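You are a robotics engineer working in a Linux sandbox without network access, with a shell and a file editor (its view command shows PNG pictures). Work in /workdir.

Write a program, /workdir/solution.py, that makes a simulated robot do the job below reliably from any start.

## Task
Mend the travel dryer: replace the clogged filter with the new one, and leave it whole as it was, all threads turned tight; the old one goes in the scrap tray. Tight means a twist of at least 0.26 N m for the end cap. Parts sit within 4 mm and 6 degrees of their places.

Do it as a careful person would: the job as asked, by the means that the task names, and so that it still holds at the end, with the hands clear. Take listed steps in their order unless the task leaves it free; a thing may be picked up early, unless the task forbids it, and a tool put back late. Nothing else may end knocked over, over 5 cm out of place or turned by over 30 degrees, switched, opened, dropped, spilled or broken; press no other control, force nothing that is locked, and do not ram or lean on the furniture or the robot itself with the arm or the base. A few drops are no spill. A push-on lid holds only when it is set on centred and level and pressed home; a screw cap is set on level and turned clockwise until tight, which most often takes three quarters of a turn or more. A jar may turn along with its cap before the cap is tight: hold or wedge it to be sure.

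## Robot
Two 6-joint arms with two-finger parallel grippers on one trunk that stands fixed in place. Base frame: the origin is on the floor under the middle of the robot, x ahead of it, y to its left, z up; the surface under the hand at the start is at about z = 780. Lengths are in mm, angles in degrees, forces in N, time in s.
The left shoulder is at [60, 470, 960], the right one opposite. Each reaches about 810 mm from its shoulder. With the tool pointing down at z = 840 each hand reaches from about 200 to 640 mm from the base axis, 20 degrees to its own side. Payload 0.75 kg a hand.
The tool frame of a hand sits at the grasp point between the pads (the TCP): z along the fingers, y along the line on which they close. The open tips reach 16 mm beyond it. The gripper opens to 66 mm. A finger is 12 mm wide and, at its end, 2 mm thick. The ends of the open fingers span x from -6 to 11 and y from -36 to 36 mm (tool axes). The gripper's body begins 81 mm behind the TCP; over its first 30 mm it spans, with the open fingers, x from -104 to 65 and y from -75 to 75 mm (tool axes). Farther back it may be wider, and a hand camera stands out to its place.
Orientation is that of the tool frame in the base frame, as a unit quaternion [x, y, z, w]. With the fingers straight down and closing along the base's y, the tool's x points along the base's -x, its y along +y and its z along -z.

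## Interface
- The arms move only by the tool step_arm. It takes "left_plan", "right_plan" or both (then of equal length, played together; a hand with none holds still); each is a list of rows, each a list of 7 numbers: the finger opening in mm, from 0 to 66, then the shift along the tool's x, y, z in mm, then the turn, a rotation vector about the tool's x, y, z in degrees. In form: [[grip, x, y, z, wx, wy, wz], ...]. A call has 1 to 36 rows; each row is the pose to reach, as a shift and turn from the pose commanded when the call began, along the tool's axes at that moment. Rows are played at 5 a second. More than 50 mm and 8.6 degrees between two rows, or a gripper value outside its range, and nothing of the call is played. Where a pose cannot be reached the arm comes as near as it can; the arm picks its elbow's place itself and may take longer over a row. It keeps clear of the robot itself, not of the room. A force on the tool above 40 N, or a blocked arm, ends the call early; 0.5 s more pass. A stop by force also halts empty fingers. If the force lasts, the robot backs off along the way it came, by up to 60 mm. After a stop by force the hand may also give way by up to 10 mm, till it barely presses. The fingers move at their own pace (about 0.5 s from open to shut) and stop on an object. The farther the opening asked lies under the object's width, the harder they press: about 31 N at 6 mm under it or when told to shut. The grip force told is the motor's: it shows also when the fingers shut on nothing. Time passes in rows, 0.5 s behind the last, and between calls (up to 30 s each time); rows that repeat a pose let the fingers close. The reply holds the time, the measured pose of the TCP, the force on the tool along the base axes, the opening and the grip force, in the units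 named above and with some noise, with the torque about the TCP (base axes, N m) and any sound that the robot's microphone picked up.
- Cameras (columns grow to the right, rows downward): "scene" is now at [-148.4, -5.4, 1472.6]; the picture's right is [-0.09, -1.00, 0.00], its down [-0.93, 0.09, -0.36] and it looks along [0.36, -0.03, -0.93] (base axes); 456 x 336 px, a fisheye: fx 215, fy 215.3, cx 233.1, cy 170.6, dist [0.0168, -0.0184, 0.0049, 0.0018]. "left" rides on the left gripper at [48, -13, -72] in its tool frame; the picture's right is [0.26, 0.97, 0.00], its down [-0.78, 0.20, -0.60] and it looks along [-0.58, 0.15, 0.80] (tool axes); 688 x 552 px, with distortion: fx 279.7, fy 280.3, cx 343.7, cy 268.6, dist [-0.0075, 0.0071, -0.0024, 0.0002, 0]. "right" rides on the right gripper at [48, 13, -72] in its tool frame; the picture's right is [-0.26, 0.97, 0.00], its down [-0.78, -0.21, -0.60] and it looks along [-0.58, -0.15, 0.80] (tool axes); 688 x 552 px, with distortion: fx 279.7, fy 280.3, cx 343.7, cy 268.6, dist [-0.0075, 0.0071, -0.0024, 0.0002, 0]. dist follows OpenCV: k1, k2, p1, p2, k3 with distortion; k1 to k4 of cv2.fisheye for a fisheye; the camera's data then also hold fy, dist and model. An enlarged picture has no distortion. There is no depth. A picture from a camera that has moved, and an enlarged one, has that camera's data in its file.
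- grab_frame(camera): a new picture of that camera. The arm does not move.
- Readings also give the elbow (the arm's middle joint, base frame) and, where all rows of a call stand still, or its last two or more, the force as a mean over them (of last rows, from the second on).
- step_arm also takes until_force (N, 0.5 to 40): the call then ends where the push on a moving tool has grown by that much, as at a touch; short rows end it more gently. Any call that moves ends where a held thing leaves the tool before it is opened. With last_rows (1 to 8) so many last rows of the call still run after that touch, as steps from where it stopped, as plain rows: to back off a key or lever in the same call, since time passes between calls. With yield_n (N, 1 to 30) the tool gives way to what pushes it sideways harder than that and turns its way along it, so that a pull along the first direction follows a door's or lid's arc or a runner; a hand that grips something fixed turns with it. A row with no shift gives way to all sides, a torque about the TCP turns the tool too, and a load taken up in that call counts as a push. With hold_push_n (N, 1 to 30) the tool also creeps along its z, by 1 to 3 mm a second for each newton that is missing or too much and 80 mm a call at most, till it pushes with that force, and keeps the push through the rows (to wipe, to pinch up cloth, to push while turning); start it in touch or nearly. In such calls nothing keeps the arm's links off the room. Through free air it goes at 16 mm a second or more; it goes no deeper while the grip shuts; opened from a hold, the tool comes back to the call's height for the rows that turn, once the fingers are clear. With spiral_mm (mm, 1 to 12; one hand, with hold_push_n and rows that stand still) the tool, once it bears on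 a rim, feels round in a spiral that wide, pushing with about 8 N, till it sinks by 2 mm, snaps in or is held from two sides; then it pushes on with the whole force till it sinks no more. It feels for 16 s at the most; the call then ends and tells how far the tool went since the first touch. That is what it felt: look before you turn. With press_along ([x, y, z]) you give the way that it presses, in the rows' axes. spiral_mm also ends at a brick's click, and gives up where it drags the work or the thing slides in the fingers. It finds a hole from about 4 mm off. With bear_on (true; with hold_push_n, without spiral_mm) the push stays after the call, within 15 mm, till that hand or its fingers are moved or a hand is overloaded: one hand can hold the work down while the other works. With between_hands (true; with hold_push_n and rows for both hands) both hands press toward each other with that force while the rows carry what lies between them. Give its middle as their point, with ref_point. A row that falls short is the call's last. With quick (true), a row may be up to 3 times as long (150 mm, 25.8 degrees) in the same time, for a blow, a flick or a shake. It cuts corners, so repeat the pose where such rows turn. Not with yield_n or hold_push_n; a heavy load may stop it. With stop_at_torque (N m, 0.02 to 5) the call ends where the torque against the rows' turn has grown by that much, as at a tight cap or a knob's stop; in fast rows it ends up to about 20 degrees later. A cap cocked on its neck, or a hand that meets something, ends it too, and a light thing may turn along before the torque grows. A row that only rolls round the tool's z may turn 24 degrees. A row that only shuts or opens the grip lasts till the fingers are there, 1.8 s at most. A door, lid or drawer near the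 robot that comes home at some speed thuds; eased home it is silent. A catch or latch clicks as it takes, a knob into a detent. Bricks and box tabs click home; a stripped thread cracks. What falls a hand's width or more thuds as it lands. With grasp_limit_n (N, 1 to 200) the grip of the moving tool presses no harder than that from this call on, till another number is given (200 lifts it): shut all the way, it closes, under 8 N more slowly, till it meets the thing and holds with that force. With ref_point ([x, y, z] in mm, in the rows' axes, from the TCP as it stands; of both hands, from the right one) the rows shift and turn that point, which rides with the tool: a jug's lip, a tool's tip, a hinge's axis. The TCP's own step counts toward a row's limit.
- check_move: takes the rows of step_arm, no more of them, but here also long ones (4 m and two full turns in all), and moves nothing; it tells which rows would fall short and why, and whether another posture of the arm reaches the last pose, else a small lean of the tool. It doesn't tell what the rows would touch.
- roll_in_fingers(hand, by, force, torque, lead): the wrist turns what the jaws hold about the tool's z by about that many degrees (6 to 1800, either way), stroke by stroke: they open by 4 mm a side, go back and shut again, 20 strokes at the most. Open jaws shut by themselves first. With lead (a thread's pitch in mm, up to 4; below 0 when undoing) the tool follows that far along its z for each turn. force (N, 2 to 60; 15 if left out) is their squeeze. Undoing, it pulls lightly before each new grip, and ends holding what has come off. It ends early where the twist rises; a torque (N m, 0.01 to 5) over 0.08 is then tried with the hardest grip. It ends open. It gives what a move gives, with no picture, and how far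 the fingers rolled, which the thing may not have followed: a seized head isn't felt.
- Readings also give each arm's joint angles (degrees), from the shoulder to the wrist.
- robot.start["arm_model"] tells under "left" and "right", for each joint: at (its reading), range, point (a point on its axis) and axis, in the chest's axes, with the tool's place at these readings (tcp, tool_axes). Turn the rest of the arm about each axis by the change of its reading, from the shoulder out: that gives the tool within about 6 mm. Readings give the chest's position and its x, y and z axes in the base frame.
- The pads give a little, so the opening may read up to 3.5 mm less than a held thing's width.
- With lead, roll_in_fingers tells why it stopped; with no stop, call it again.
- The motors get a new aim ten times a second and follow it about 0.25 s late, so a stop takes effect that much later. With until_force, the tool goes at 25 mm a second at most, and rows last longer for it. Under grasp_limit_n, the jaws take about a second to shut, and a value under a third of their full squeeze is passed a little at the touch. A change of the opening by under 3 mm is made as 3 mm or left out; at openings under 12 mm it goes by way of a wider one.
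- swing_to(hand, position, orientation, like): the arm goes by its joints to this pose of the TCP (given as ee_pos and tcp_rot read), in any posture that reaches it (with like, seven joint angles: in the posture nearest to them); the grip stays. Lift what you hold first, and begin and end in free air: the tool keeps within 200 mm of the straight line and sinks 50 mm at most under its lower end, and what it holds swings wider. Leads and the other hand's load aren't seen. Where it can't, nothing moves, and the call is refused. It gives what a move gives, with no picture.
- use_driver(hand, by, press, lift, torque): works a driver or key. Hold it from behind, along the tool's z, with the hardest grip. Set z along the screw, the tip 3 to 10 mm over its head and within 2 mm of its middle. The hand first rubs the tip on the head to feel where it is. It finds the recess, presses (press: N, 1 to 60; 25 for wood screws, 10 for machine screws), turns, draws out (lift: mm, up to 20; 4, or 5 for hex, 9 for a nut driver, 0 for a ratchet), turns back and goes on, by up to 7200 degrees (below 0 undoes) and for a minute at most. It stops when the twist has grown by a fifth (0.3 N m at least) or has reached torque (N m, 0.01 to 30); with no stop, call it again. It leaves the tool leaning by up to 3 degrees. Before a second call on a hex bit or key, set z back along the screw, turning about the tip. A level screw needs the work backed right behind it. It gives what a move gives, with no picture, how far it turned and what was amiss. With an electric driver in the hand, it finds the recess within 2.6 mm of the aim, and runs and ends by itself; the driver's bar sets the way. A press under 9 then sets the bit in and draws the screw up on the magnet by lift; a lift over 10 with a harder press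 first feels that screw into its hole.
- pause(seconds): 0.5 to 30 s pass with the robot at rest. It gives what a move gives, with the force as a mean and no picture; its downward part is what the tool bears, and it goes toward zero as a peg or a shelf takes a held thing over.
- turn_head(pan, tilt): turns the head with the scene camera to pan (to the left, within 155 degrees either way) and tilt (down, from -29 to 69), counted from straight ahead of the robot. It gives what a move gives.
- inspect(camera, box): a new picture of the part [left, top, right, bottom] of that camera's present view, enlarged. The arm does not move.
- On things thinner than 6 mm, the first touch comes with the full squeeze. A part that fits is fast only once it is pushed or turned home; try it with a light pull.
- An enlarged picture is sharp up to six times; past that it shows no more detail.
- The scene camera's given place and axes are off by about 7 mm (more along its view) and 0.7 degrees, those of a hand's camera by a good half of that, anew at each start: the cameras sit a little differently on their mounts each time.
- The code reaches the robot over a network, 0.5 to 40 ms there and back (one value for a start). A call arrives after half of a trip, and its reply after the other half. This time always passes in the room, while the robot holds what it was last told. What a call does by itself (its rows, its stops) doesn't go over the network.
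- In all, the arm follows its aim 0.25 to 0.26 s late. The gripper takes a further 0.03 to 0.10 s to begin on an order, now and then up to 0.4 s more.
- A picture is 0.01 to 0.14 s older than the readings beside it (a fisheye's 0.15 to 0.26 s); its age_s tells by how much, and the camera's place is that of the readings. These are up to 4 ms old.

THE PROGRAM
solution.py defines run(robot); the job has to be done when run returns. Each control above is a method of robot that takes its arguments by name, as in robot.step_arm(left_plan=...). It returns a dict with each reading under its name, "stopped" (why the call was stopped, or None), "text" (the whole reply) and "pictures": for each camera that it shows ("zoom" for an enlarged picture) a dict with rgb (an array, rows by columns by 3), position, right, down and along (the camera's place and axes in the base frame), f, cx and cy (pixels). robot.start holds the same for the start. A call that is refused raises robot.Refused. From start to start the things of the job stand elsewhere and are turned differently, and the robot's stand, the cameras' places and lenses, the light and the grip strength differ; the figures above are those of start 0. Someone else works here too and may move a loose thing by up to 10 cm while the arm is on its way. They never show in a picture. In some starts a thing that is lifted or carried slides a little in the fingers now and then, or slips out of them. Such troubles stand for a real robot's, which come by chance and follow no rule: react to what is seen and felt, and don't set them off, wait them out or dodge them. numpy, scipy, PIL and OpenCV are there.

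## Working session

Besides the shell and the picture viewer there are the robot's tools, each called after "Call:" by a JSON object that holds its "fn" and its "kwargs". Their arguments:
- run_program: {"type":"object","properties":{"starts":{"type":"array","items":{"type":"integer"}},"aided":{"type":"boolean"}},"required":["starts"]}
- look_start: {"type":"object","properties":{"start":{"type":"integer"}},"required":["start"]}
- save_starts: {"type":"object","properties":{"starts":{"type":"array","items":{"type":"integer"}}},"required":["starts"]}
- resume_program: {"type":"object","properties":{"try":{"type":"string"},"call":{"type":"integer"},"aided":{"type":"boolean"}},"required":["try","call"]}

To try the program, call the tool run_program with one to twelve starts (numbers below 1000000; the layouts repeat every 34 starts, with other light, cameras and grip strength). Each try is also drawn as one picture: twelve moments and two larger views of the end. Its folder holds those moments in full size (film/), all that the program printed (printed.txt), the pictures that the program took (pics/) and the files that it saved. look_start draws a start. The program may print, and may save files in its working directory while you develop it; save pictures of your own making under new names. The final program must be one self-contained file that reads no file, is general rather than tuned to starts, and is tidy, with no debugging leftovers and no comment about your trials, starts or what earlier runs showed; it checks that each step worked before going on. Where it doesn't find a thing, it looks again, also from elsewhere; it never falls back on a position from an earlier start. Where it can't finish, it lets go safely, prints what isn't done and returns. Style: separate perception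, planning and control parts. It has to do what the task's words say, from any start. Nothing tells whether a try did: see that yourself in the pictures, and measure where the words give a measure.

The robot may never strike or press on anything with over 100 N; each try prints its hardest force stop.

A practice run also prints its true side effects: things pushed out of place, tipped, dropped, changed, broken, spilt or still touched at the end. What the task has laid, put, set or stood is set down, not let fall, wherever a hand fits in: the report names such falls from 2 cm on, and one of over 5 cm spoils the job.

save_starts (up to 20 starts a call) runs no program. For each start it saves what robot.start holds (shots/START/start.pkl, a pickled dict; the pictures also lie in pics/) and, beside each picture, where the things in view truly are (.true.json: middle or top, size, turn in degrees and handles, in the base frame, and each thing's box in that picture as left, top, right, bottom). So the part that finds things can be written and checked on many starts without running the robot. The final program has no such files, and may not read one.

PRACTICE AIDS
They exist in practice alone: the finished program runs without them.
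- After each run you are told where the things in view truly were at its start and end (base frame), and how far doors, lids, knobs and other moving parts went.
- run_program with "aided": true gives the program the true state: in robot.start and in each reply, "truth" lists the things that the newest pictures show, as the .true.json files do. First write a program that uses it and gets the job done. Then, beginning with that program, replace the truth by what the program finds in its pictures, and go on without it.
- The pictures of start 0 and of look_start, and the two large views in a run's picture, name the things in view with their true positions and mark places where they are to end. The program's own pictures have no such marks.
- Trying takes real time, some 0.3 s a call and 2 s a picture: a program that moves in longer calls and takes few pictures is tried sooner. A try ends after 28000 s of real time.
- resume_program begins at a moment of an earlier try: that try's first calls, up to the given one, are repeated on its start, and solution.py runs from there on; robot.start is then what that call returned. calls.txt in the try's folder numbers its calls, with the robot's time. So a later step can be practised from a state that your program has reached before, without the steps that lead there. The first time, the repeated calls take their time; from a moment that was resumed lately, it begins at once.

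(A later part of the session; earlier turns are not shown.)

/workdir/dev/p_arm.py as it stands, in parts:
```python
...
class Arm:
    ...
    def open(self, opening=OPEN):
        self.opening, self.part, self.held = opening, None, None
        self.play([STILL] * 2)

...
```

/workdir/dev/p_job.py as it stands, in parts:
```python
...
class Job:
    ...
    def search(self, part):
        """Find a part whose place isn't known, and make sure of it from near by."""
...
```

```bash
cd /workdir; for s in 5 7; do echo == $s; grep -n -B7 -A12 "RAISED" runs/026_start$s/dev.txt | cut -d- -f2- | sed 's/ M \[[^,]*,[^,]*,/ Mz/; s/  */ /g' | cut -c1-230; done
```

```text
== 5
 69 > lift left
 71 #14 see_held q0.68 [372.8 169.1 989.5] d [-0.1 -0.1 0.1] tilt [0.2 0.4] tool [ 0.2 0.1 18.9] [-0.1 0.3]
 71 < lift cap[371,174,997]/80/1 cov[372,173,932]/-77/0 new[379,320,799]/-104/0 dry[387,114,872]/-77/0
 71 > park left
 71 > set_down left [326.8 448.1 780. ]
 72 spin -155.1 l t107 [ 372.9 168.7 1010.1] F [1.8, -1.9, -1.1] Mz -0.01] w 55.8 33.0 sw0 
 74 ! heard: thud stopped in row 6 (left hand): the held thing left the tool; the commanded pose is now the measured one
32/0 cov[372,173,932]/-77/0 new[379,320,799]/-104/0 dry[387,114,872]/-77/0
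 75 > survey
 83 < survey cap[331,444,788]/-32/0 cov[372,173,932]/-77/0 new[379,320,799]/-104/0 dry[387,114,872]/-77/0
 83 > take mesh cover Stance(side='left', lean=20, swivel=0.0)
 86 #19 sizeup_dryer q0.62 [373. 169.2 922.3] d [-0.6 1.5 2.3] tilt [ 0.3 -0.6] tool [36.5 0.1 92.2] [-0.6 20.4]
 86 tilt [-3.9 1.4 0. ]
 86 #19 see_on q0.70 [372.4 169. 920.9] d [-0.5 -0.1 -1.4] tilt [ 0.4 -0.5] tool [37. 0.7 93.6] [-1.2 20.3]
 92 creep True err [-0.3 -1.1 -0.6] 0.3 l t132 [369.4 169.6 970.2] F [0.2, -0.6, 1.6] Mz 0.04] w 66.0 0.0 sw0
 93 #20 see_dryer q0.62 [371.1 167.2 921.8] d [-0.8 -1.3 -0.6] tilt [-0.1 0.3] tool [14.1 -0.5 46.4] [ 0.3 20.5]
 93 #20 see_on q0.70 [370.6 167.1 920.9] d [-0.5 -0.1 -0.8] tilt [-0. 0.3] tool [14.7 -0.9 47.1] [ 0.2 20.5]
 98 creep True err [ 0.1 0.6 -0.6] 0.5 l t137 [368.6 169.9 944.8] F [0.6, -0.3, 1.7] Mz 0.01] w 66.0 0.1 sw0
 99 grip 15.0 l t139 [368.7 169.8 944.4] F [0.7, 0.3, 4.8] Mz 0.0] w 52.4 12.8 sw0 cap[331,444,788]/-32/0 cov[3
 99 > lift left
== 7
 83 #15 see_held q0.68 [393.7 108.5 987.6] d [0. 0.1 0. ] tilt [ 0.6 -0.3] tool [-2. -0.1 18.4] [0.8 0.3]
 83 < lift cap[394,109,994]/75/1 cov[396,108,932]/-73/0 new[353,279,799]/-103/0 dry[415,51,872]/-73/0
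 83 > park left
 83 > set_down left [321.2 407.4 780. ]
 84 spin 151.1 l t124 [ 394.9 107.7 1006.6] F [3.5, -3.8, -0.5] Mz -0.03] w 55.9 25.5 sw0 
 87 #16 see_held q0.71 [322.3 407.9 825.1] d [-0.5 -0.1 -0.3] tilt [-0.3 -0.3] tool [-1.5 -0.3 18.7] [1. 0.6]
 88 ! stopped in row 5 (left hand): the held thing left the tool; the commanded pose is now the measured one
97/0 cov[396,108,932]/-73/0 new[353,279,799]/-103/0 dry[415,51,872]/-73/0
 89 > survey
 96 < survey cap[324,409,788]/-97/0 cov[396,108,932]/-73/0 new[353,279,799]/-103/0 dry[415,51,872]/-73/0
 96 > take mesh cover Stance(side='left', lean=20, swivel=0.0)
 99 #21 sizeup_dryer q0.57 [395.7 108.9 921.9] d [-1. 0.8 1.9] tilt [-0.3 -0.1] tool [38.7 0.7 97. ] [ 0.3 20.7]
 99 tilt [-0. 0.4 0. ]
 99 #21 see_on q0.71 [395.7 107.3 920.3] d [-0.1 -1.5 -1.6] tilt [-0.1 -0.1] tool [37.9 -0.7 99. ] [ 0.3 20.5]
105 creep True err [-0.1 0.1 -1.1] 0.2 l t151 [393.4 111.7 969.3] F [1.0, -1.1, 2.0] Mz 0.0] w 65.7 0.0 sw0
106 #22 see_dryer q0.62 [395.8 108.6 921.4] d [ 0.2 -0.7 -0.5] tilt [0.1 0.2] tool [12.6 -0.4 46.4] [ 0.2 20. ]
106 #22 see_on q0.64 [395.7 107.1 920.5] d [-0.1 -1.5 -0.8] tilt [0.2 0.1] tool [11.9 -1.5 47.5] [ 0. 20.]
112 creep True err [ 0.2 0.3 -0.6] 0.2 l t157 [393.8 109.6 944.4] F [0.8, -1.3, 1.6] Mz -0.01] w 65.7 0.0 sw0
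113 grip 15.0 l t159 [393.1 109.6 943.4] F [-0.6, 0.3, 4.1] Mz 0.0] w 52.5 14.6 sw0 cap[324,409,788]/-97/0 cov[3
113 > lift left
-
279 #48 sizeup_dryer q0.67 [396.3 110.2 921.2] d [0.4 0.9 1.2] tilt [0.3 0.1] tool [-26.6 1.4 107.8] [0.3 0.8]
279 tilt [-0.1 0.1 0. ]
279 #48 see_on q0.74 [396.4 110.1 920.6] d [ 0.1 -0.1 -0.6] tilt [0.2 0.1] tool [-26.2 1.6 108.5] [0.2 1. ]
279 > take end cap Stance(side='left', lean=0, swivel=0)
282 #49 see_part q0.68 [323.7 409.3 780.4] d [ 0.5 0. -0.1] tilt [ 0. -0.2] tool [-30.2 -0.5 83.3] [-0.4 0.4]
288 creep True err [ 1.2 -1.1 0.6] 0.5 l t353 [324.9 408.2 824. ] F [0.4, -1.2, 1.6] Mz 0.03] w 65.9 0.1 sw0
289 #50 see_part q0.01 [324.1 409. 780.6] d [ 0.3 -0.3 0.2] tilt [ 0. -0.] tool [ 1.3 0.4 43.4] [0.2 0.4]
103/0 cov[396,110,932]/-72/0 old[348,-142,795]/-91/0 new[397,110,931]/-119/0 dry[415,52,872]/-73/0
289 > survey
296 < survey cap[418,415,788]/-103/0 cov[396,110,932]/-72/0 old[348,-142,795]/-91/0 new[397,110,931]/-119/0 dry[415,52,872]/-73/0
296 > screw_on
296 > search end cap
299 #55 search q0.65 [417.4 415.3 780.9] d [ 1.3 6.4 -3.1] tilt [0. 0.5] tool [28.8 6.3 76.4] [-0.1 20.7]
299 < search cap[418,415,788]/-103/0 cov[396,110,932]/-72/0 old[348,-142,795]/-91/0 new[397,110,931]/-119/0 dry[415,52,872]/-73/0
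299 > strokes
299 < strokes (Stance(side='left', lean=0, swivel=0.0), 155) 
299 > bring end cap Stance(side='left', lean=0, swivel=0) 9.5
304 #56 sizeup_dryer q0.67 [396.6 109.3 920.8] d [ 0.1 -0.4 0.8] tilt [0.1 0. ] tool [-27.2 0.5 105.5] [0.2 0.7]
304 tilt [-0.2 0. 0. ]
304 #56 see_on q0.75 [396.7 109.2 920.4] d [ 0.1 -0.1 -0.4] tilt [ 0. -0.] tool [-27.1 0.6 105.9] [0.2 0.7]
```

```bash
cd /workdir && cat > dev/sum.py <<'EOF'
"""sum.py RUNGLOB: one summary per run"""
import sys,glob,re
for d in sorted(sum((glob.glob(f'/workdir/runs/{a}') for a in sys.argv[1:]),[]),key=lambda d:(d.split('_start')[0],int(d.split('_start')[1].split('_')[0]))):
    L=open(d+'/dev.txt').read().split('\n');qs={}
    for l in L:
        m=re.search(r'#\d+ (\w+) q([\d.]+)',l)
        if m: qs.setdefault(m[1].replace('see_','').replace('_dryer',''),[]).append(float(m[2]))
    st=[re.sub(r".*side='(.).*lean=(\d+).*\), (\d+).*",r'\1\2/\3',l) for l in L if '< strokes' in l]
    over=[re.search(r'over \[(.*?)\]',L[i-1]+L[i-2])  for i,l in enumerate(L) if '< bring' in l]
    tw=[re.search(r'M \[(.*?)\]',L[i-1])[1].split(',')[2].strip() for i,l in enumerate(L) if '< tighten True' in l]
    F=max((sum(float(x)**2 for x in m[1].split(','))**.5,l[:3]) for l in L for m in [re.search(r'F \[(.*?)\]',l)] if m)
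    print(d.split('/')[-1],' '.join(st),'on:',*['('+','.join(o[1].split())+')' for o in over if o],'Mz',*tw,'F%.0f@%s'%F,'q:',' '.join('%s%.2f'%(k[:4],min(v)) for k,v in qs.items()),'off?',''.join(l.split()[-1][0] for l in L if '< comes_off' in l),'tt',sum('> tighten' in l for l in L))
    for l in L:
        if 'RAISED' in l or 'Traceback' in l or ('!' in l[:12] and not re.search('as much as was asked|torque',l)): print('     ',re.sub(r'\s+',' ',l).replace('; the commanded pose is now the measured one','')[:int(230 if 'RAISED' in l else 130)])
EOF
python3 dev/sum.py '026_*'
```

```text
026_start0 r0/155 r0/155 on: (0.9,-0.) (0.5,-0.5) (0.4,30.) Mz 0.5 F11@315 q: size0.55 on0.64 drye0.43 cap0.66 held0.62 part0.58 off? FFT tt 1
026_start5 l0/155 l0/155 on: (1.2,-0.) (1.4,-0.5) (0.1,29.8) Mz 0.41 F5@ 41 q: size0.60 on0.64 drye0.38 cap0.63 held0.64 part0.66 sear0.76 off? T tt 1
       74 ! heard: thud stopped in row 6 (left hand): the held thing left the tool
       74 RAISED set_down Trouble('the left arm was stopped: stopped in row 6 (left hand): the held thing left the tool') cap[331,444,788]/-32/0 cov[372,173,932]/-77/0 new[379,320,799]/-104/0 dry[387,114,872]/-77/0
026_start6 l0/155 l0/155 on: (1.3,-0.1) (0.6,-0.8) (0.3,30.8) Mz 0.5 F8@317 q: size0.52 on0.66 drye0.39 cap0.68 held0.68 part0.03 sear0.72 off? T tt 1
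      229 RAISED take Trouble("the mesh cover isn't where it was") cap[377,461,788]/-69/0 cov[346,396,792]/-97/0 old[390,-99,795]/-131/0 new[439,164,931]/-95/0 dry[420,106,872]/-107/0
026_start7 l0/155 l0/155 l0/155 on: (0.6,-0.) (0.8,-0.6) (0.1,30.2) Mz 0.47 F8@319 q: size0.56 on0.64 drye0.34 cap0.66 held0.62 part0.01 sear0.65 off? FT tt 1
       88 ! stopped in row 5 (left hand): the held thing left the tool
       88 RAISED set_down Trouble('the left arm was stopped: stopped in row 5 (left hand): the held thing left the tool') cap[324,409,788]/-97/0 cov[396,108,932]/-73/0 new[353,279,799]/-103/0 dry[415,51,872]/-73/0
      289 RAISED take Trouble("the end cap isn't where it was") cap[418,415,788]/-103/0 cov[396,110,932]/-72/0 old[348,-142,795]/-91/0 new[397,110,931]/-119/0 dry[415,52,872]/-73/0
```

Call:
{"fn": "run_program", "kwargs": {"starts": [8,9,10,11,12,13,14,15], "aided": true}}

```text
start 8: the program ran to its end; ended at 409 s after 323 calls; force stops 0; side effects: none; picture: runs/027_start8/film.png
truly, at the start (base frame, mm): dryer stand middle [414.0, 105.0, 838.0], turned -123.0 degrees; cordless travel dryer middle [403.0, 88.0, 872.0], turned -123.0 degrees; new filter middle [348.0, 291.0, 799.0], turned -68.0 degrees; mesh cover middle [435.0, 139.0, 932.0], turned -123.0 degrees; end cap middle [435.0, 139.0, 952.0], turned -123.0 degrees; scrap tray top [322.0, -95.0, 784.0], turned -96.0 degrees; filter board middle [348.0, 291.0, 784.0], turned -68.0 degrees; tail comb middle [245.0, -520.0, 759.0], turned -82.0 degrees; hairbrush middle [574.0, 390.0, 796.0], turned 1.0 degrees; hair clump middle [646.0, 392.0, 814.0]; dryer leaflet middle [634.0, 19.0, 913.0], turned -95.0 degrees
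truly, at the end (base frame, mm): dryer stand middle [414.0, 105.0, 838.0], turned -123.0 degrees; cordless travel dryer middle [402.0, 88.0, 872.0], turned -123.0 degrees; new filter middle [435.0, 139.0, 931.0], turned -80.0 degrees; mesh cover middle [434.0, 139.0, 932.0], turned -124.0 degrees; end cap middle [435.0, 139.0, 952.0], turned -123.0 degrees; clogged filter middle [321.0, -98.0, 795.0], turned -83.0 degrees; scrap tray top [322.0, -95.0, 784.0], turned -96.0 degrees; filter board middle [348.0, 291.0, 784.0], turned -68.0 degrees; tail comb middle [245.0, -520.0, 759.0], turned -82.0 degrees; scrap tray middle [322.0, -95.0, 793.0], turned -96.0 degrees; hairbrush middle [574.0, 390.0, 796.0], turned 1.0 degrees; hairbrush middle [563.0, 536.0, 796.0], turned 9.0 degrees; hair clump middle [646.0, 392.0, 814.0]; sideboard top drawer middle [392.0, 502.0, 640.0], slid to 0.0 (shut 0.0, open 400.0); hair clump middle [635.0, 548.0, 816.0]
truly, parts that move: sideboard top drawer slides from 0 (shut) to 400 (open) mm: 0 at the start, 0 to 0 on the way, 0 at the end

start 9: the program ran to its end; ended at 426 s after 318 calls; force stops 0; side effects: none; picture: runs/027_start9/film.png
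truly, at the start (base frame, mm): dryer stand middle [470.0, 97.0, 838.0], turned -79.0 degrees; cordless travel dryer middle [474.0, 77.0, 872.0], turned -79.0 degrees; new filter middle [457.0, 280.0, 799.0], turned -88.0 degrees; mesh cover middle [463.0, 136.0, 932.0], turned -79.0 degrees; end cap middle [463.0, 136.0, 952.0], turned -79.0 degrees; scrap tray top [450.0, -100.0, 784.0], turned -86.0 degrees; filter board middle [457.0, 280.0, 784.0], turned -88.0 degrees; scrap tray middle [450.0, -100.0, 793.0], turned -86.0 degrees
truly, at the end (base frame, mm): dryer stand middle [470.0, 97.0, 838.0], turned -79.0 degrees; cordless travel dryer middle [474.0, 76.0, 872.0], turned -80.0 degrees; new filter middle [464.0, 136.0, 931.0], turned -102.0 degrees; mesh cover middle [464.0, 137.0, 932.0], turned -79.0 degrees; end cap middle [463.0, 136.0, 952.0], turned -82.0 degrees; clogged filter middle [446.0, -104.0, 795.0], turned -66.0 degrees; scrap tray top [450.0, -99.0, 784.0], turned -86.0 degrees; filter board middle [457.0, 280.0, 784.0], turned -88.0 degrees; tail comb middle [395.0, -520.0, 759.0], turned -82.0 degrees; scrap tray middle [450.0, -99.0, 793.0], turned -86.0 degrees
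truly, parts that move: sideboard top drawer slides from 0 (shut) to 400 (open) mm: 0 at the start, 0 to 0 on the way, 0 at the end; sideboard middle drawer slides from 0 (shut) to 400 (open) mm: 0 at the start, 0 to 0 on the way, 0 at the end; sideboard right door turns from 0 (shut) to 88 (open) degrees: 0 at the start, 0 to 0 on the way, 0 at the end

start 10: the program ran to its end; ended at 535 s after 372 calls; force stops 0; side effects: none; picture: runs/027_start10/film.png
truly, at the start (base frame, mm): dryer stand middle [422.0, -11.0, 838.0], turned -73.0 degrees; cordless travel dryer middle [428.0, -31.0, 872.0], turned -73.0 degrees; new filter middle [407.0, 188.0, 799.0], turned -125.0 degrees; mesh cover middle [410.0, 27.0, 932.0], turned -73.0 degrees; end cap middle [410.0, 27.0, 952.0], turned -73.0 degrees; scrap tray top [394.0, -233.0, 784.0], turned -109.0 degrees; scrap tray middle [394.0, -233.0, 793.0], turned -109.0 degrees; filter board middle [407.0, 188.0, 784.0], turned -125.0 degrees
truly, at the end (base frame, mm): dryer stand middle [422.0, -12.0, 838.0], turned -73.0 degrees; cordless travel dryer middle [428.0, -32.0, 872.0], turned -73.0 degrees; mesh cover middle [410.0, 24.0, 932.0], turned -76.0 degrees; end cap middle [411.0, 26.0, 952.0], turned -6.0 degrees; clogged filter middle [390.0, -228.0, 795.0], turned -93.0 degrees; scrap tray top [394.0, -233.0, 784.0], turned -109.0 degrees; scrap tray middle [394.0, -233.0, 793.0], turned -109.0 degrees; filter board middle [407.0, 188.0, 784.0], turned -125.0 degrees; tail comb middle [345.0, -620.0, 759.0], turned -82.0 degrees
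truly, parts that move: sideboard top drawer slides from 0 (shut) to 400 (open) mm: 0 at the start, 0 to 0 on the way, 0 at the end; sideboard middle drawer slides from 0 (shut) to 400 (open) mm: 0 at the start, 0 to 0 on the way, 0 at the end; sideboard right door turns from 0 (shut) to 88 (open) degrees: 0 at the start, 0 to 0 on the way, 0 at the end

start 11: the program ran to its end; ended at 437 s after 323 calls; force stops 0; side effects: none; picture: runs/027_start11/film.png
truly, at the start (base frame, mm): dryer stand middle [336.0, -66.0, 838.0], turned -97.0 degrees; cordless travel dryer middle [333.0, -87.0, 872.0], turned -97.0 degrees; new filter middle [306.0, 132.0, 799.0], turned -105.0 degrees; mesh cover middle [340.0, -27.0, 932.0], turned -97.0 degrees; end cap middle [340.0, -27.0, 952.0], turned -97.0 degrees; scrap tray top [320.0, -295.0, 784.0], turned -91.0 degrees; filter board middle [306.0, 132.0, 784.0], turned -105.0 degrees; scrap tray middle [320.0, -295.0, 793.0], turned -91.0 degrees; dryer leaflet middle [633.0, -95.0, 913.0], turned -73.0 degrees
truly, at the end (base frame, mm): dryer stand middle [336.0, -66.0, 838.0], turned -97.0 degrees; cordless travel dryer middle [333.0, -87.0, 872.0], turned -97.0 degrees; new filter middle [341.0, -28.0, 931.0], turned -110.0 degrees; mesh cover middle [340.0, -28.0, 932.0], turned -96.0 degrees; end cap middle [340.0, -27.0, 952.0], turned -98.0 degrees; clogged filter middle [319.0, -301.0, 795.0], turned -120.0 degrees; scrap tray top [320.0, -295.0, 784.0], turned -91.0 degrees; scrap tray middle [320.0, -295.0, 793.0], turned -91.0 degrees; filter board middle [306.0, 132.0, 784.0], turned -105.0 degrees; hairbrush middle [563.0, 386.0, 796.0], turned 9.0 degrees; hair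 clump middle [635.0, 398.0, 816.0]; tail comb middle [245.0, -670.0, 759.0], turned -82.0 degrees; hairbrush middle [574.0, 240.0, 796.0], turned 1.0 degrees

start 12: the program ran to its end; ended at 416 s after 323 calls; force stops 0; side effects: none; picture: runs/027_start12/film.png
truly, at the start (base frame, mm): dryer stand middle [412.0, 166.0, 838.0], turned -109.0 degrees; cordless travel dryer middle [405.0, 146.0, 872.0], turned -109.0 degrees; new filter middle [436.0, 336.0, 799.0], turned -90.0 degrees; mesh cover middle [425.0, 204.0, 932.0], turned -109.0 degrees; end cap middle [425.0, 204.0, 952.0], turned -109.0 degrees; scrap tray top [453.0, -42.0, 784.0], turned -90.0 degrees; tail comb middle [345.0, -470.0, 759.0], turned -82.0 degrees; filter board middle [436.0, 336.0, 784.0], turned -90.0 degrees
truly, at the end (base frame, mm): dryer stand middle [412.0, 166.0, 838.0], turned -109.0 degrees; cordless travel dryer middle [405.0, 146.0, 872.0], turned -109.0 degrees; new filter middle [425.0, 203.0, 931.0], turned -91.0 degrees; mesh cover middle [424.0, 202.0, 932.0], turned -108.0 degrees; end cap middle [425.0, 203.0, 952.0], turned -109.0 degrees; clogged filter middle [455.0, -33.0, 795.0], turned -95.0 degrees; scrap tray top [453.0, -42.0, 784.0], turned -90.0 degrees; filter board middle [436.0, 336.0, 784.0], turned -90.0 degrees; tail comb middle [345.0, -470.0, 759.0], turned -82.0 degrees
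truly, parts that move: sideboard top drawer slides from 0 (shut) to 400 (open) mm: 0 at the start, 0 to 0 on the way, 0 at the end; sideboard middle drawer slides from 0 (shut) to 400 (open) mm: 0 at the start, 0 to 0 on the way, 0 at the end; sideboard right door turns from 0 (shut) to 88 (open) degrees: 0 at the start, 0 to 0 on the way, 0 at the end

start 13: the program ran to its end; ended at 487 s after 366 calls; force stops 0; side effects: none; picture: runs/027_start13/film.png
truly, at the start (base frame, mm): dryer stand middle [362.0, -13.0, 838.0], turned -81.0 degrees; cordless travel dryer middle [365.0, -33.0, 872.0], turned -81.0 degrees; new filter middle [323.0, 192.0, 799.0], turned -93.0 degrees; mesh cover middle [356.0, 26.0, 932.0], turned -81.0 degrees; end cap middle [356.0, 26.0, 952.0], turned -81.0 degrees; scrap tray top [311.0, -232.0, 784.0], turned -120.0 degrees; filter board middle [323.0, 192.0, 784.0], turned -93.0 degrees; scrap tray middle [311.0, -232.0, 793.0], turned -120.0 degrees; dryer leaflet middle [619.0, -33.0, 913.0], turned -69.0 degrees
truly, at the end (base frame, mm): dryer stand middle [362.0, -13.0, 838.0], turned -81.0 degrees; cordless travel dryer middle [365.0, -33.0, 872.0], turned -81.0 degrees; new filter middle [356.0, 26.0, 931.0], turned -102.0 degrees; mesh cover middle [357.0, 26.0, 932.0], turned -67.0 degrees; end cap middle [356.0, 26.0, 952.0], turned -84.0 degrees; clogged filter middle [305.0, -237.0, 795.0], turned -96.0 degrees; scrap tray top [311.0, -232.0, 784.0], turned -120.0 degrees; scrap tray middle [311.0, -232.0, 793.0], turned -120.0 degrees; filter board middle [323.0, 192.0, 784.0], turned -93.0 degrees; tail comb middle [245.0, -620.0, 759.0], turned -82.0 degrees; hairbrush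 middle [563.0, 436.0, 796.0], turned 9.0 degrees; hair clump middle [635.0, 448.0, 816.0]; hairbrush middle [574.0, 290.0, 796.0], turned 1.0 degrees; hair clump middle [646.0, 292.0, 814.0]
truly, parts that move: sideboard top drawer slides from 0 (shut) to 400 (open) mm: 0 at the start, 0 to 0 on the way, 0 at the end; sideboard right door turns from 0 (shut) to 88 (open) degrees: 0 at the start, 0 to 0 on the way, 0 at the end
Trouble: the fingers don't get round the mesh cover.

start 14: the program ran to its end; ended at 446 s after 325 calls; force stops 0; side effects: none; picture: runs/027_start14/film.png
truly, at the start (base frame, mm): dryer stand middle [401.0, 8.0, 838.0], turned -59.0 degrees; cordless travel dryer middle [412.0, -9.0, 872.0], turned -59.0 degrees; new filter middle [344.0, 181.0, 799.0], turned -94.0 degrees; mesh cover middle [380.0, 42.0, 932.0], turned -59.0 degrees; end cap middle [380.0, 42.0, 952.0], turned -59.0 degrees; scrap tray top [372.0, -239.0, 784.0], turned -99.0 degrees; filter board middle [344.0, 181.0, 784.0], turned -94.0 degrees; scrap tray middle [372.0, -239.0, 793.0], turned -99.0 degrees
truly, at the end (base frame, mm): dryer stand middle [401.0, 8.0, 838.0], turned -59.0 degrees; cordless travel dryer middle [412.0, -9.0, 872.0], turned -59.0 degrees; mesh cover middle [381.0, 42.0, 932.0], turned -38.0 degrees; end cap middle [381.0, 43.0, 952.0], turned -65.0 degrees; clogged filter middle [375.0, -245.0, 795.0], turned -82.0 degrees; scrap tray top [372.0, -239.0, 784.0], turned -99.0 degrees; scrap tray middle [372.0, -239.0, 793.0], turned -99.0 degrees; filter board middle [344.0, 181.0, 784.0], turned -94.0 degrees; tail comb middle [295.0, -620.0, 759.0], turned -82.0 degrees; hairbrush middle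 [613.0, 436.0, 796.0], turned 9.0 degrees; sideboard top drawer middle [442.0, 402.0, 640.0], slid to 0.0 (shut 0.0, open 400.0)
truly, parts that move: sideboard top drawer slides from 0 (shut) to 400 (open) mm: 0 at the start, 0 to 0 on the way, 0 at the end; sideboard right door turns from 0 (shut) to 88 (open) degrees: 0 at the start, 0 to 0 on the way, 0 at the end

start 15: the program ran to its end; ended at 489 s after 381 calls; force stops 0; side effects: none; picture: runs/027_start15/film.png
truly, at the start (base frame, mm): dryer stand middle [368.0, 101.0, 838.0], turned -78.0 degrees; cordless travel dryer middle [373.0, 81.0, 872.0], turned -78.0 degrees; new filter middle [313.0, 276.0, 799.0], turned -75.0 degrees; mesh cover middle [360.0, 140.0, 932.0], turned -78.0 degrees; end cap middle [360.0, 140.0, 952.0], turned -78.0 degrees; scrap tray top [317.0, -114.0, 784.0], turned -79.0 degrees; filter board middle [313.0, 276.0, 784.0], turned -75.0 degrees; scrap tray middle [317.0, -114.0, 793.0], turned -79.0 degrees; hairbrush middle [574.0, 390.0, 796.0], turned 1.0 degrees; hair clump middle [646.0, 392.0, 814.0]; dryer leaflet middle [671.0, 76.0, 913.0], turned -102.0 degrees
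truly, at the end (base frame, mm): dryer stand middle [368.0, 101.0, 838.0], turned -78.0 degrees; cordless travel dryer middle [373.0, 80.0, 872.0], turned -79.0 degrees; new filter middle [361.0, 139.0, 931.0], turned -101.0 degrees; mesh cover middle [361.0, 139.0, 932.0], turned -58.0 degrees; end cap middle [361.0, 139.0, 952.0], turned -93.0 degrees; clogged filter middle [323.0, -112.0, 795.0], turned -85.0 degrees; scrap tray top [317.0, -114.0, 784.0], turned -79.0 degrees; filter board middle [313.0, 276.0, 784.0], turned -75.0 degrees; tail comb middle [245.0, -520.0, 759.0], turned -82.0 degrees; scrap tray middle [317.0, -114.0, 793.0], turned -79.0 degrees; hairbrush middle [574.0, 390.0, 796.0], turned 1.0 degrees; hairbrush middle [563.0, 536.0, 796.0], turned 9.0 degrees; hair clump middle [646.0, 392.0, 814.0]; sideboard top drawer middle [392.0, 502.0, 640.0], slid to 0.0 (shut 0.0, open 400.0); hair clump middle [635.0, 548.0, 816.0]
truly, parts that move: sideboard top drawer slides from 0 (shut) to 400 (open) mm: 0 at the start, 0 to 0 on the way, 0 at the end
Trouble: the left arm was stopped: stopped in row 6 (left hand): the held thing left the tool; the commanded pose is now the measured one.
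Trouble: the end cap isn't where it was.
```

```bash
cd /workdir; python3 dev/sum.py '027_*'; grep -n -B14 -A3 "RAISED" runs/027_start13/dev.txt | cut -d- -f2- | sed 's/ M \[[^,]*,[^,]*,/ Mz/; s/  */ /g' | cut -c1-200
```

```text
027_start8 l0/155 l0/155 on: (0.8,-0.1) (0.6,-0.5) (0.1,29.7) Mz 0.4 F10@149 q: size0.52 on0.58 drye0.42 cap0.65 held0.61 part0.69 off? T tt 1
027_start9 l0/155 l0/155 on: (0.6,-0.2) (0.4,-0.6) (0.,29.6) Mz 0.4 F9@270 q: size0.63 on0.70 drye0.49 cap0.64 held0.65 part0.69 off? T tt 1
027_start10 l16/60 l12/60 on: (0.7,-0.1) (1.5,-0.6) (0.,29.5) Mz 0.43 F10@ 33 q: size0.58 on0.64 drye0.50 cap0.64 held0.68 part0.71 off? T tt 1
027_start11 r0/155 r0/155 on: (1.,0.2) (0.9,-0.6) (0.3,29.8) Mz 0.42 F10@283 q: size0.49 on0.61 drye0.38 cap0.62 held0.55 part0.47 off? T tt 1
027_start12 l0/155 l0/155 on: (0.9,-0.1) (0.8,-0.5) (0.1,29.9) Mz 0.42 F9@302 q: size0.53 on0.66 drye0.37 cap0.66 held0.63 part0.74 off? T tt 1
027_start13 l0/155 l0/155 on: (0.8,-0.1) (1.6,-0.7) (0.,29.7) Mz 0.45 F10@310 q: size0.57 on0.67 drye0.43 cap0.70 held0.65 part0.69 off? T tt 1
      213 ! right hand out of reach, approached as far as the arm can: row 1 (row 1: the arm would meet the robot's body; short by 3.0 m
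      214 ! right hand out of reach, approached as far as the arm can: row 1 (row 1: the arm would meet the robot's body; short by 3.0 m
      215 ! right hand out of reach, approached as far as the arm can: row 1 (row 1: the arm would meet the robot's body; short by 3.0 m
      217 ! right hand out of reach, approached as far as the arm can: row 1 (row 1: the arm would meet the robot's body; short by 3.0 m
      218 ! right hand out of reach, approached as far as the arm can: row 1 (row 1: the arm would meet the robot's body; short by 3.0 m
      219 ! right hand out of reach, approached as far as the arm can: row 1 (row 1: the arm would meet the robot's body; short by 3.0 m
      221 ! right hand out of reach, approached as far as the arm can: row 2 (row 2: the arm would meet the robot's body; short by 4.0 m
      221 RAISED take Trouble("the fingers don't get round the mesh cover") cap[291,327,788]/-55/0 cov[256,-103,792]/-63/0 old[305,-237,795]/-96/0 new[356,26,931]/-102/0 dry[366,-34,872]/-80/0
027_start14 l0/155 l0/155 on: (1.1,0.) (1.3,-0.4) (0.,29.3) Mz 0.41 F10@118 q: size0.58 on0.63 drye0.43 cap0.64 held0.61 part0.67 off? T tt 1
027_start15 l0/155 l0/155 l0/155 on: (1.,-0.2) (1.2,-0.9) (0.3,29.9) Mz 0.41 F6@ 33 q: size0.64 on0.61 drye0.49 cap0.66 held0.63 part0.02 sear0.74 off? T tt 1
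      173 ! heard: thud stopped in row 6 (left hand): the held thing left the tool
      173 RAISED bring Trouble('the left arm was stopped: stopped in row 6 (left hand): the held thing left the tool') cap[310,400,788]/-42/0 cov[263,6,792]/-74/0 old[323,-112,795]/-85/0 new[302,289,799]/-90/0 dry[373,81,872]/-78/0
      294 RAISED take Trouble("the end cap isn't where it was") cap[372,442,788]/-46/0 cov[360,140,932]/-57/0 old[323,-112,795]/-85/0 new[360,140,931]/-100/0 dry[373,81,872]/-78/0
200 tilt [2.2 1.6 0. ]
200 #34 see_on q0.69 [352.2 34.7 921.4] d [-0. 1. -0.9] tilt [0.4 0.1] tool [40.3 7.7 95.8] [-0.8 25.3]
200 > take mesh cover Stance(side='right', lean=25, swivel=0)
203 #35 see_part q0.78 [248.5 -90.7 780.8] d [-9.7 9.4 1.5] tilt [0.1 0.7] tool [34.6 13.3 87.8] [-0.9 26.4]
208 creep True err [ 0.3 0.7 -0.5] 0.3 r t282 [247.6 -93.4 828.4] F [0.8, 0.8, 0.7] Mz -0.04] w 65.8 0.1 sw0
209 #36 see_part q0.83 [247.5 -90. 780.6] d [-1. 0.7 -0.2] tilt [0.3 1.2] tool [17.6 1.5 44.5] [-1.1 25.4]
213 ! right hand out of reach, approached as far as the arm can: row 1 (row 1: the arm would meet the robot's body; short by 3.0 mm and 0.0 degrees)
214 ! right hand out of reach, approached as far as the arm can: row 1 (row 1: the arm would meet the robot's body; short by 3.0 mm and 0.0 degrees)
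215 ! right hand out of reach, approached as far as the arm can: row 1 (row 1: the arm would meet the robot's body; short by 3.0 mm and 0.0 degrees)
217 ! right hand out of reach, approached as far as the arm can: row 1 (row 1: the arm would meet the robot's body; short by 3.0 mm and 0.0 degrees)
218 ! right hand out of reach, approached as far as the arm can: row 1 (row 1: the arm would meet the robot's body; short by 3.0 mm and 0.0 degrees)
219 ! right hand out of reach, approached as far as the arm can: row 1 (row 1: the arm would meet the robot's body; short by 3.0 mm and 0.0 degrees)
221 ! right hand out of reach, approached as far as the arm can: row 2 (row 2: the arm would meet the robot's body; short by 4.0 mm and 0.0 degrees)
221 creep False err [-0.3 -1. 5.2] 0.4 r t292 [245.8 -94.5 810. ] F [0.3, -0.3, 1.2] Mz -0.05] w 65.8 0.0 sw0
55/0 cov[256,-103,792]/-63/0 old[305,-237,795]/-96/0 new[356,26,931]/-102/0 dry[366,-34,872]/-80/0
221 > survey
230 < survey cap[291,327,788]/-55/0 cov[256,-103,792]/-63/0 old[305,-237,795]/-96/0 new[356,26,931]/-102/0 dry[366,-34,872]/-80/0
230 > fit mesh cover
```

Call:
{"fn": "run_program", "kwargs": {"starts": [16,17,18,19,20,21,22,23,24], "aided": true}}

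```text
start 16: the program ran to its end; ended at 448 s after 336 calls; force stops 0; side effects: none; picture: runs/028_start16/film.png
truly, at the start (base frame, mm): dryer stand middle [416.0, 32.0, 838.0], turned -80.0 degrees; cordless travel dryer middle [420.0, 12.0, 872.0], turned -80.0 degrees; new filter middle [373.0, 201.0, 799.0], turned -95.0 degrees; mesh cover middle [409.0, 71.0, 932.0], turned -80.0 degrees; end cap middle [409.0, 71.0, 952.0], turned -80.0 degrees; scrap tray top [344.0, -196.0, 784.0], turned -111.0 degrees; filter board middle [373.0, 201.0, 784.0], turned -95.0 degrees; scrap tray middle [344.0, -196.0, 793.0], turned -111.0 degrees
truly, at the end (base frame, mm): dryer stand middle [416.0, 32.0, 838.0], turned -80.0 degrees; cordless travel dryer middle [420.0, 12.0, 872.0], turned -79.0 degrees; mesh cover middle [410.0, 70.0, 932.0], turned -76.0 degrees; end cap middle [409.0, 71.0, 952.0], turned -77.0 degrees; clogged filter middle [342.0, -194.0, 795.0], turned -93.0 degrees; scrap tray top [344.0, -196.0, 784.0], turned -111.0 degrees; scrap tray middle [344.0, -196.0, 793.0], turned -111.0 degrees; filter board middle [373.0, 201.0, 784.0], turned -95.0 degrees; tail comb middle [295.0, -570.0, 759.0], turned -82.0 degrees
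truly, parts that move: sideboard top drawer slides from 0 (shut) to 400 (open) mm: 0 at the start, 0 to 0 on the way, 0 at the end; sideboard right door turns from 0 (shut) to 88 (open) degrees: 0 at the start, 0 to 0 on the way, 0 at the end

start 17: the program ran to its end; ended at 601 s after 444 calls; force stops 0; side effects: none; picture: runs/028_start17/film.png
truly, at the start (base frame, mm): dryer stand middle [315.0, 21.0, 838.0], turned -96.0 degrees; cordless travel dryer middle [313.0, 0.0, 872.0], turned -96.0 degrees; new filter middle [337.0, 229.0, 799.0], turned -62.0 degrees; mesh cover middle [319.0, 61.0, 932.0], turned -96.0 degrees; end cap middle [319.0, 61.0, 952.0], turned -96.0 degrees; scrap tray top [311.0, -206.0, 784.0], turned -82.0 degrees; filter board middle [337.0, 229.0, 784.0], turned -62.0 degrees; scrap tray middle [311.0, -206.0, 793.0], turned -82.0 degrees; dryer leaflet middle [640.0, 12.0, 913.0], turned -85.0 degrees; hairbrush middle [574.0, 340.0, 796.0], turned 1.0 degrees
truly, at the end (base frame, mm): dryer stand middle [315.0, 21.0, 838.0], turned -96.0 degrees; cordless travel dryer middle [312.0, 0.0, 872.0], turned -96.0 degrees; mesh cover middle [317.0, 59.0, 932.0], turned -99.0 degrees; end cap middle [319.0, 60.0, 952.0], turned 0.0 degrees; clogged filter middle [297.0, -193.0, 795.0], turned -112.0 degrees; scrap tray top [309.0, -206.0, 784.0], turned -82.0 degrees; filter board middle [337.0, 229.0, 784.0], turned -62.0 degrees; scrap tray middle [309.0, -206.0, 793.0], turned -82.0 degrees; tail comb middle [245.0, -570.0, 759.0], turned -82.0 degrees; hairbrush middle [563.0, 486.0, 796.0], turned 9.0 degrees; hairbrush middle [574.0, 340.0, 796.0], turned 1.0 degrees; hair clump middle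 [635.0, 498.0, 816.0]; hair clump middle [646.0, 342.0, 814.0]
truly, parts that move: sideboard top drawer slides from 0 (shut) to 400 (open) mm: 0 at the start, 0 to 0 on the way, 0 at the end
Trouble: the left arm was stopped: stopped in row 3 (left hand): the held thing left the tool; the commanded pose is now the measured one.
Trouble: the left arm was stopped: stopped in row 7 (left hand): the held thing left the tool; the commanded pose is now the measured one.

start 18: the program ran to its end; ended at 425 s after 333 calls; force stops 0; side effects: none; picture: runs/028_start18/film.png
truly, at the start (base frame, mm): dryer stand middle [406.0, 71.0, 838.0], turned -95.0 degrees; cordless travel dryer middle [405.0, 51.0, 872.0], turned -95.0 degrees; new filter middle [329.0, 252.0, 799.0], turned -123.0 degrees; mesh cover middle [410.0, 111.0, 932.0], turned -95.0 degrees; end cap middle [410.0, 111.0, 952.0], turned -95.0 degrees; scrap tray top [307.0, -123.0, 784.0], turned -90.0 degrees; scrap tray middle [307.0, -123.0, 793.0], turned -90.0 degrees; filter board middle [329.0, 252.0, 784.0], turned -123.0 degrees; dryer leaflet middle [634.0, 17.0, 913.0], turned -98.0 degrees
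truly, at the end (base frame, mm): dryer stand middle [406.0, 71.0, 838.0], turned -95.0 degrees; cordless travel dryer middle [404.0, 51.0, 872.0], turned -95.0 degrees; mesh cover middle [410.0, 112.0, 932.0], turned -95.0 degrees; end cap middle [410.0, 111.0, 952.0], turned -97.0 degrees; clogged filter middle [310.0, -130.0, 795.0], turned -101.0 degrees; scrap tray top [307.0, -123.0, 784.0], turned -90.0 degrees; filter board middle [329.0, 252.0, 784.0], turned -123.0 degrees; tail comb middle [245.0, -520.0, 759.0], turned -82.0 degrees; scrap tray middle [307.0, -123.0, 793.0], turned -90.0 degrees; hairbrush middle [574.0, 390.0, 796.0], turned 1.0 degrees; hairbrush middle [563.0, 536.0, 796.0], turned 9.0 degrees; hair clump middle [646.0, 392.0, 814.0]; sideboard top drawer middle [392.0, 502.0, 640.0], slid to 0.0 (shut 0.0, open 400.0)
truly, parts that move: sideboard top drawer slides from 0 (shut) to 400 (open) mm: 0 at the start, 0 to 0 on the way, 0 at the end

start 19: the program ran to its end; ended at 543 s after 401 calls; force stops 0; side effects: none; picture: runs/028_start19/film.png
truly, at the start (base frame, mm): dryer stand middle [407.0, 12.0, 838.0], turned -114.0 degrees; cordless travel dryer middle [398.0, -6.0, 872.0], turned -114.0 degrees; new filter middle [379.0, 206.0, 799.0], turned -83.0 degrees; mesh cover middle [423.0, 49.0, 932.0], turned -114.0 degrees; end cap middle [423.0, 49.0, 952.0], turned -114.0 degrees; scrap tray top [380.0, -192.0, 784.0], turned -101.0 degrees; scrap tray middle [380.0, -192.0, 793.0], turned -101.0 degrees; filter board middle [379.0, 206.0, 784.0], turned -83.0 degrees
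truly, at the end (base frame, mm): dryer stand middle [407.0, 12.0, 838.0], turned -115.0 degrees; cordless travel dryer middle [398.0, -7.0, 872.0], turned -115.0 degrees; mesh cover middle [423.0, 47.0, 932.0], turned -115.0 degrees; end cap middle [423.0, 48.0, 952.0], turned -66.0 degrees; clogged filter middle [379.0, -186.0, 795.0], turned -127.0 degrees; scrap tray top [380.0, -192.0, 784.0], turned -101.0 degrees; filter board middle [379.0, 206.0, 784.0], turned -83.0 degrees; scrap tray middle [380.0, -192.0, 793.0], turned -101.0 degrees; tail comb middle [295.0, -570.0, 759.0], turned -82.0 degrees
truly, parts that move: sideboard top drawer slides from 0 (shut) to 400 (open) mm: 0 at the start, 0 to 0 on the way, 0 at the end; sideboard right door turns from 0 (shut) to 88 (open) degrees: 0 at the start, 0 to 0 on the way, 0 at the end

start 20: the program ran to its end; ended at 441 s after 333 calls; force stops 0; side effects: none; picture: runs/028_start20/film.png
truly, at the start (base frame, mm): dryer stand middle [359.0, -56.0, 838.0], turned -82.0 degrees; cordless travel dryer middle [362.0, -76.0, 872.0], turned -82.0 degrees; new filter middle [298.0, 128.0, 799.0], turned -66.0 degrees; mesh cover middle [354.0, -17.0, 932.0], turned -82.0 degrees; end cap middle [354.0, -17.0, 952.0], turned -82.0 degrees; scrap tray top [322.0, -286.0, 784.0], turned -123.0 degrees; scrap tray middle [322.0, -286.0, 793.0], turned -123.0 degrees; filter board middle [298.0, 128.0, 784.0], turned -66.0 degrees; dryer leaflet middle [662.0, -86.0, 913.0], turned -70.0 degrees
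truly, at the end (base frame, mm): dryer stand middle [359.0, -56.0, 838.0], turned -82.0 degrees; cordless travel dryer middle [362.0, -77.0, 872.0], turned -83.0 degrees; new filter middle [355.0, -17.0, 931.0], turned -52.0 degrees; mesh cover middle [355.0, -16.0, 932.0], turned -84.0 degrees; end cap middle [354.0, -17.0, 952.0], turned -87.0 degrees; clogged filter middle [321.0, -281.0, 795.0], turned -104.0 degrees; scrap tray top [323.0, -287.0, 784.0], turned -124.0 degrees; scrap tray middle [323.0, -287.0, 793.0], turned -124.0 degrees; filter board middle [298.0, 128.0, 784.0], turned -66.0 degrees; hairbrush middle [563.0, 386.0, 796.0], turned 9.0 degrees; hair clump middle [635.0, 398.0, 816.0]; tail comb middle [245.0, -670.0, 759.0], turned -82.0 degrees; hairbrush middle [574.0, 240.0, 796.0], turned 1.0 degrees

start 21: the program ran to its end; ended at 483 s after 366 calls; force stops 0; side effects: none; picture: runs/028_start21/film.png
truly, at the start (base frame, mm): dryer stand middle [356.0, -51.0, 838.0], turned -63.0 degrees; cordless travel dryer middle [365.0, -70.0, 872.0], turned -63.0 degrees; new filter middle [303.0, 134.0, 799.0], turned -92.0 degrees; mesh cover middle [338.0, -16.0, 932.0], turned -63.0 degrees; end cap middle [338.0, -16.0, 952.0], turned -63.0 degrees; scrap tray top [317.0, -269.0, 784.0], turned -66.0 degrees; filter board middle [303.0, 134.0, 784.0], turned -92.0 degrees; scrap tray middle [317.0, -269.0, 793.0], turned -66.0 degrees; dryer leaflet middle [643.0, -122.0, 913.0], turned -96.0 degrees
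truly, at the end (base frame, mm): dryer stand middle [356.0, -51.0, 838.0], turned -63.0 degrees; cordless travel dryer middle [366.0, -70.0, 872.0], turned -64.0 degrees; new filter middle [339.0, -16.0, 931.0], turned -96.0 degrees; mesh cover middle [337.0, -17.0, 932.0], turned -64.0 degrees; end cap middle [339.0, -16.0, 952.0], turned -64.0 degrees; clogged filter middle [306.0, -258.0, 795.0], turned -80.0 degrees; scrap tray top [317.0, -269.0, 784.0], turned -66.0 degrees; scrap tray middle [317.0, -269.0, 793.0], turned -66.0 degrees; filter board middle [303.0, 134.0, 784.0], turned -92.0 degrees; hairbrush middle [563.0, 386.0, 796.0], turned 9.0 degrees; hair clump middle [635.0, 398.0, 816.0]; tail comb middle [245.0, -670.0, 759.0], turned -82.0 degrees; hairbrush middle [574.0, 240.0, 796.0], turned 1.0 degrees

start 22: the program ran to its end; ended at 457 s after 348 calls; force stops 0; side effects: none; picture: runs/028_start22/film.png
truly, at the start (base frame, mm): dryer stand middle [317.0, -78.0, 838.0], turned -51.0 degrees; cordless travel dryer middle [330.0, -94.0, 872.0], turned -51.0 degrees; new filter middle [311.0, 130.0, 799.0], turned -70.0 degrees; mesh cover middle [292.0, -47.0, 932.0], turned -51.0 degrees; end cap middle [292.0, -47.0, 952.0], turned -51.0 degrees; scrap tray top [329.0, -290.0, 784.0], turned -95.0 degrees; filter board middle [311.0, 130.0, 784.0], turned -70.0 degrees; scrap tray middle [329.0, -290.0, 793.0], turned -95.0 degrees; dryer leaflet middle [640.0, -98.0, 913.0], turned -101.0 degrees
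truly, at the end (base frame, mm): dryer stand middle [317.0, -78.0, 838.0], turned -51.0 degrees; cordless travel dryer middle [330.0, -95.0, 872.0], turned -52.0 degrees; new filter middle [292.0, -48.0, 931.0], turned -83.0 degrees; mesh cover middle [291.0, -47.0, 932.0], turned -78.0 degrees; end cap middle [292.0, -47.0, 952.0], turned -52.0 degrees; clogged filter middle [331.0, -289.0, 795.0], turned -77.0 degrees; scrap tray top [329.0, -290.0, 784.0], turned -95.0 degrees; scrap tray middle [329.0, -290.0, 793.0], turned -95.0 degrees; filter board middle [311.0, 130.0, 784.0], turned -70.0 degrees; hairbrush middle [563.0, 386.0, 796.0], turned 9.0 degrees; hair clump middle [635.0, 398.0, 816.0]; tail comb middle [245.0, -670.0, 759.0], turned -82.0 degrees; hairbrush middle [574.0, 240.0, 796.0], turned 1.0 degrees

start 23: the program ran to its end; ended at 534 s after 415 calls; force stops 0; side effects: none; picture: runs/028_start23/film.png
truly, at the start (base frame, mm): dryer stand middle [337.0, -6.0, 838.0], turned -115.0 degrees; cordless travel dryer middle [328.0, -25.0, 872.0], turned -115.0 degrees; new filter middle [349.0, 181.0, 799.0], turned -92.0 degrees; mesh cover middle [353.0, 30.0, 932.0], turned -115.0 degrees; end cap middle [353.0, 30.0, 952.0], turned -115.0 degrees; scrap tray top [297.0, -257.0, 784.0], turned -92.0 degrees; filter board middle [349.0, 181.0, 784.0], turned -92.0 degrees; scrap tray middle [297.0, -257.0, 793.0], turned -92.0 degrees; dryer leaflet middle [620.0, -60.0, 913.0], turned -104.0 degrees
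truly, at the end (base frame, mm): dryer stand middle [337.0, -6.0, 838.0], turned -115.0 degrees; cordless travel dryer middle [328.0, -26.0, 872.0], turned -115.0 degrees; mesh cover middle [354.0, 30.0, 932.0], turned -111.0 degrees; end cap middle [353.0, 29.0, 952.0], turned -119.0 degrees; clogged filter middle [291.0, -250.0, 795.0], turned -129.0 degrees; scrap tray top [297.0, -257.0, 784.0], turned -92.0 degrees; scrap tray middle [297.0, -257.0, 793.0], turned -92.0 degrees; filter board middle [349.0, 181.0, 784.0], turned -92.0 degrees; tail comb middle [245.0, -620.0, 759.0], turned -82.0 degrees; hairbrush middle [563.0, 436.0, 796.0], turned 9.0 degrees; hair clump middle [635.0, 448.0, 816.0]; hairbrush middle [574.0, 290.0, 796.0], turned 1.0 degrees; hair clump middle [646.0, 292.0, 814.0]
Trouble: the left arm was stopped: stopped in row 7 (left hand): the held thing left the tool; the commanded pose is now the measured one.
Trouble: the left arm was stopped: stopped in row 8 (left hand): the held thing left the tool; the commanded pose is now the measured one.

start 24: the program ran to its end; ended at 199 s after 119 calls; force stops 0; side effects: none; picture: runs/028_start24/film.png
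truly, at the start (base frame, mm): dryer stand middle [424.0, 57.0, 838.0], turned -147.0 degrees; cordless travel dryer middle [406.0, 46.0, 872.0], turned -147.0 degrees; new filter middle [422.0, 268.0, 799.0], turned -86.0 degrees; mesh cover middle [457.0, 79.0, 932.0], turned -147.0 degrees; end cap middle [457.0, 79.0, 952.0], turned -147.0 degrees; scrap tray top [410.0, -131.0, 784.0], turned -102.0 degrees; scrap tray middle [410.0, -131.0, 793.0], turned -102.0 degrees; filter board middle [422.0, 268.0, 784.0], turned -86.0 degrees
truly, at the end (base frame, mm): dryer stand middle [424.0, 57.0, 838.0], turned -147.0 degrees; cordless travel dryer middle [406.0, 46.0, 872.0], turned -148.0 degrees; new filter middle [422.0, 268.0, 799.0], turned -86.0 degrees; mesh cover middle [456.0, 79.0, 932.0], turned 178.0 degrees; end cap middle [462.0, 69.0, 957.0], turned 177.0 degrees; scrap tray top [410.0, -131.0, 784.0], turned -102.0 degrees; filter board middle [422.0, 268.0, 784.0], turned -86.0 degrees; tail comb middle [345.0, -520.0, 759.0], turned -82.0 degrees; scrap tray middle [410.0, -131.0, 793.0], turned -102.0 degrees
Trouble: the end cap isn't seen on its thread.
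Trouble: the dryer isn't where it was.
Trouble: the end cap isn't on the dryer.
Trouble: the dryer isn't where it was.
```

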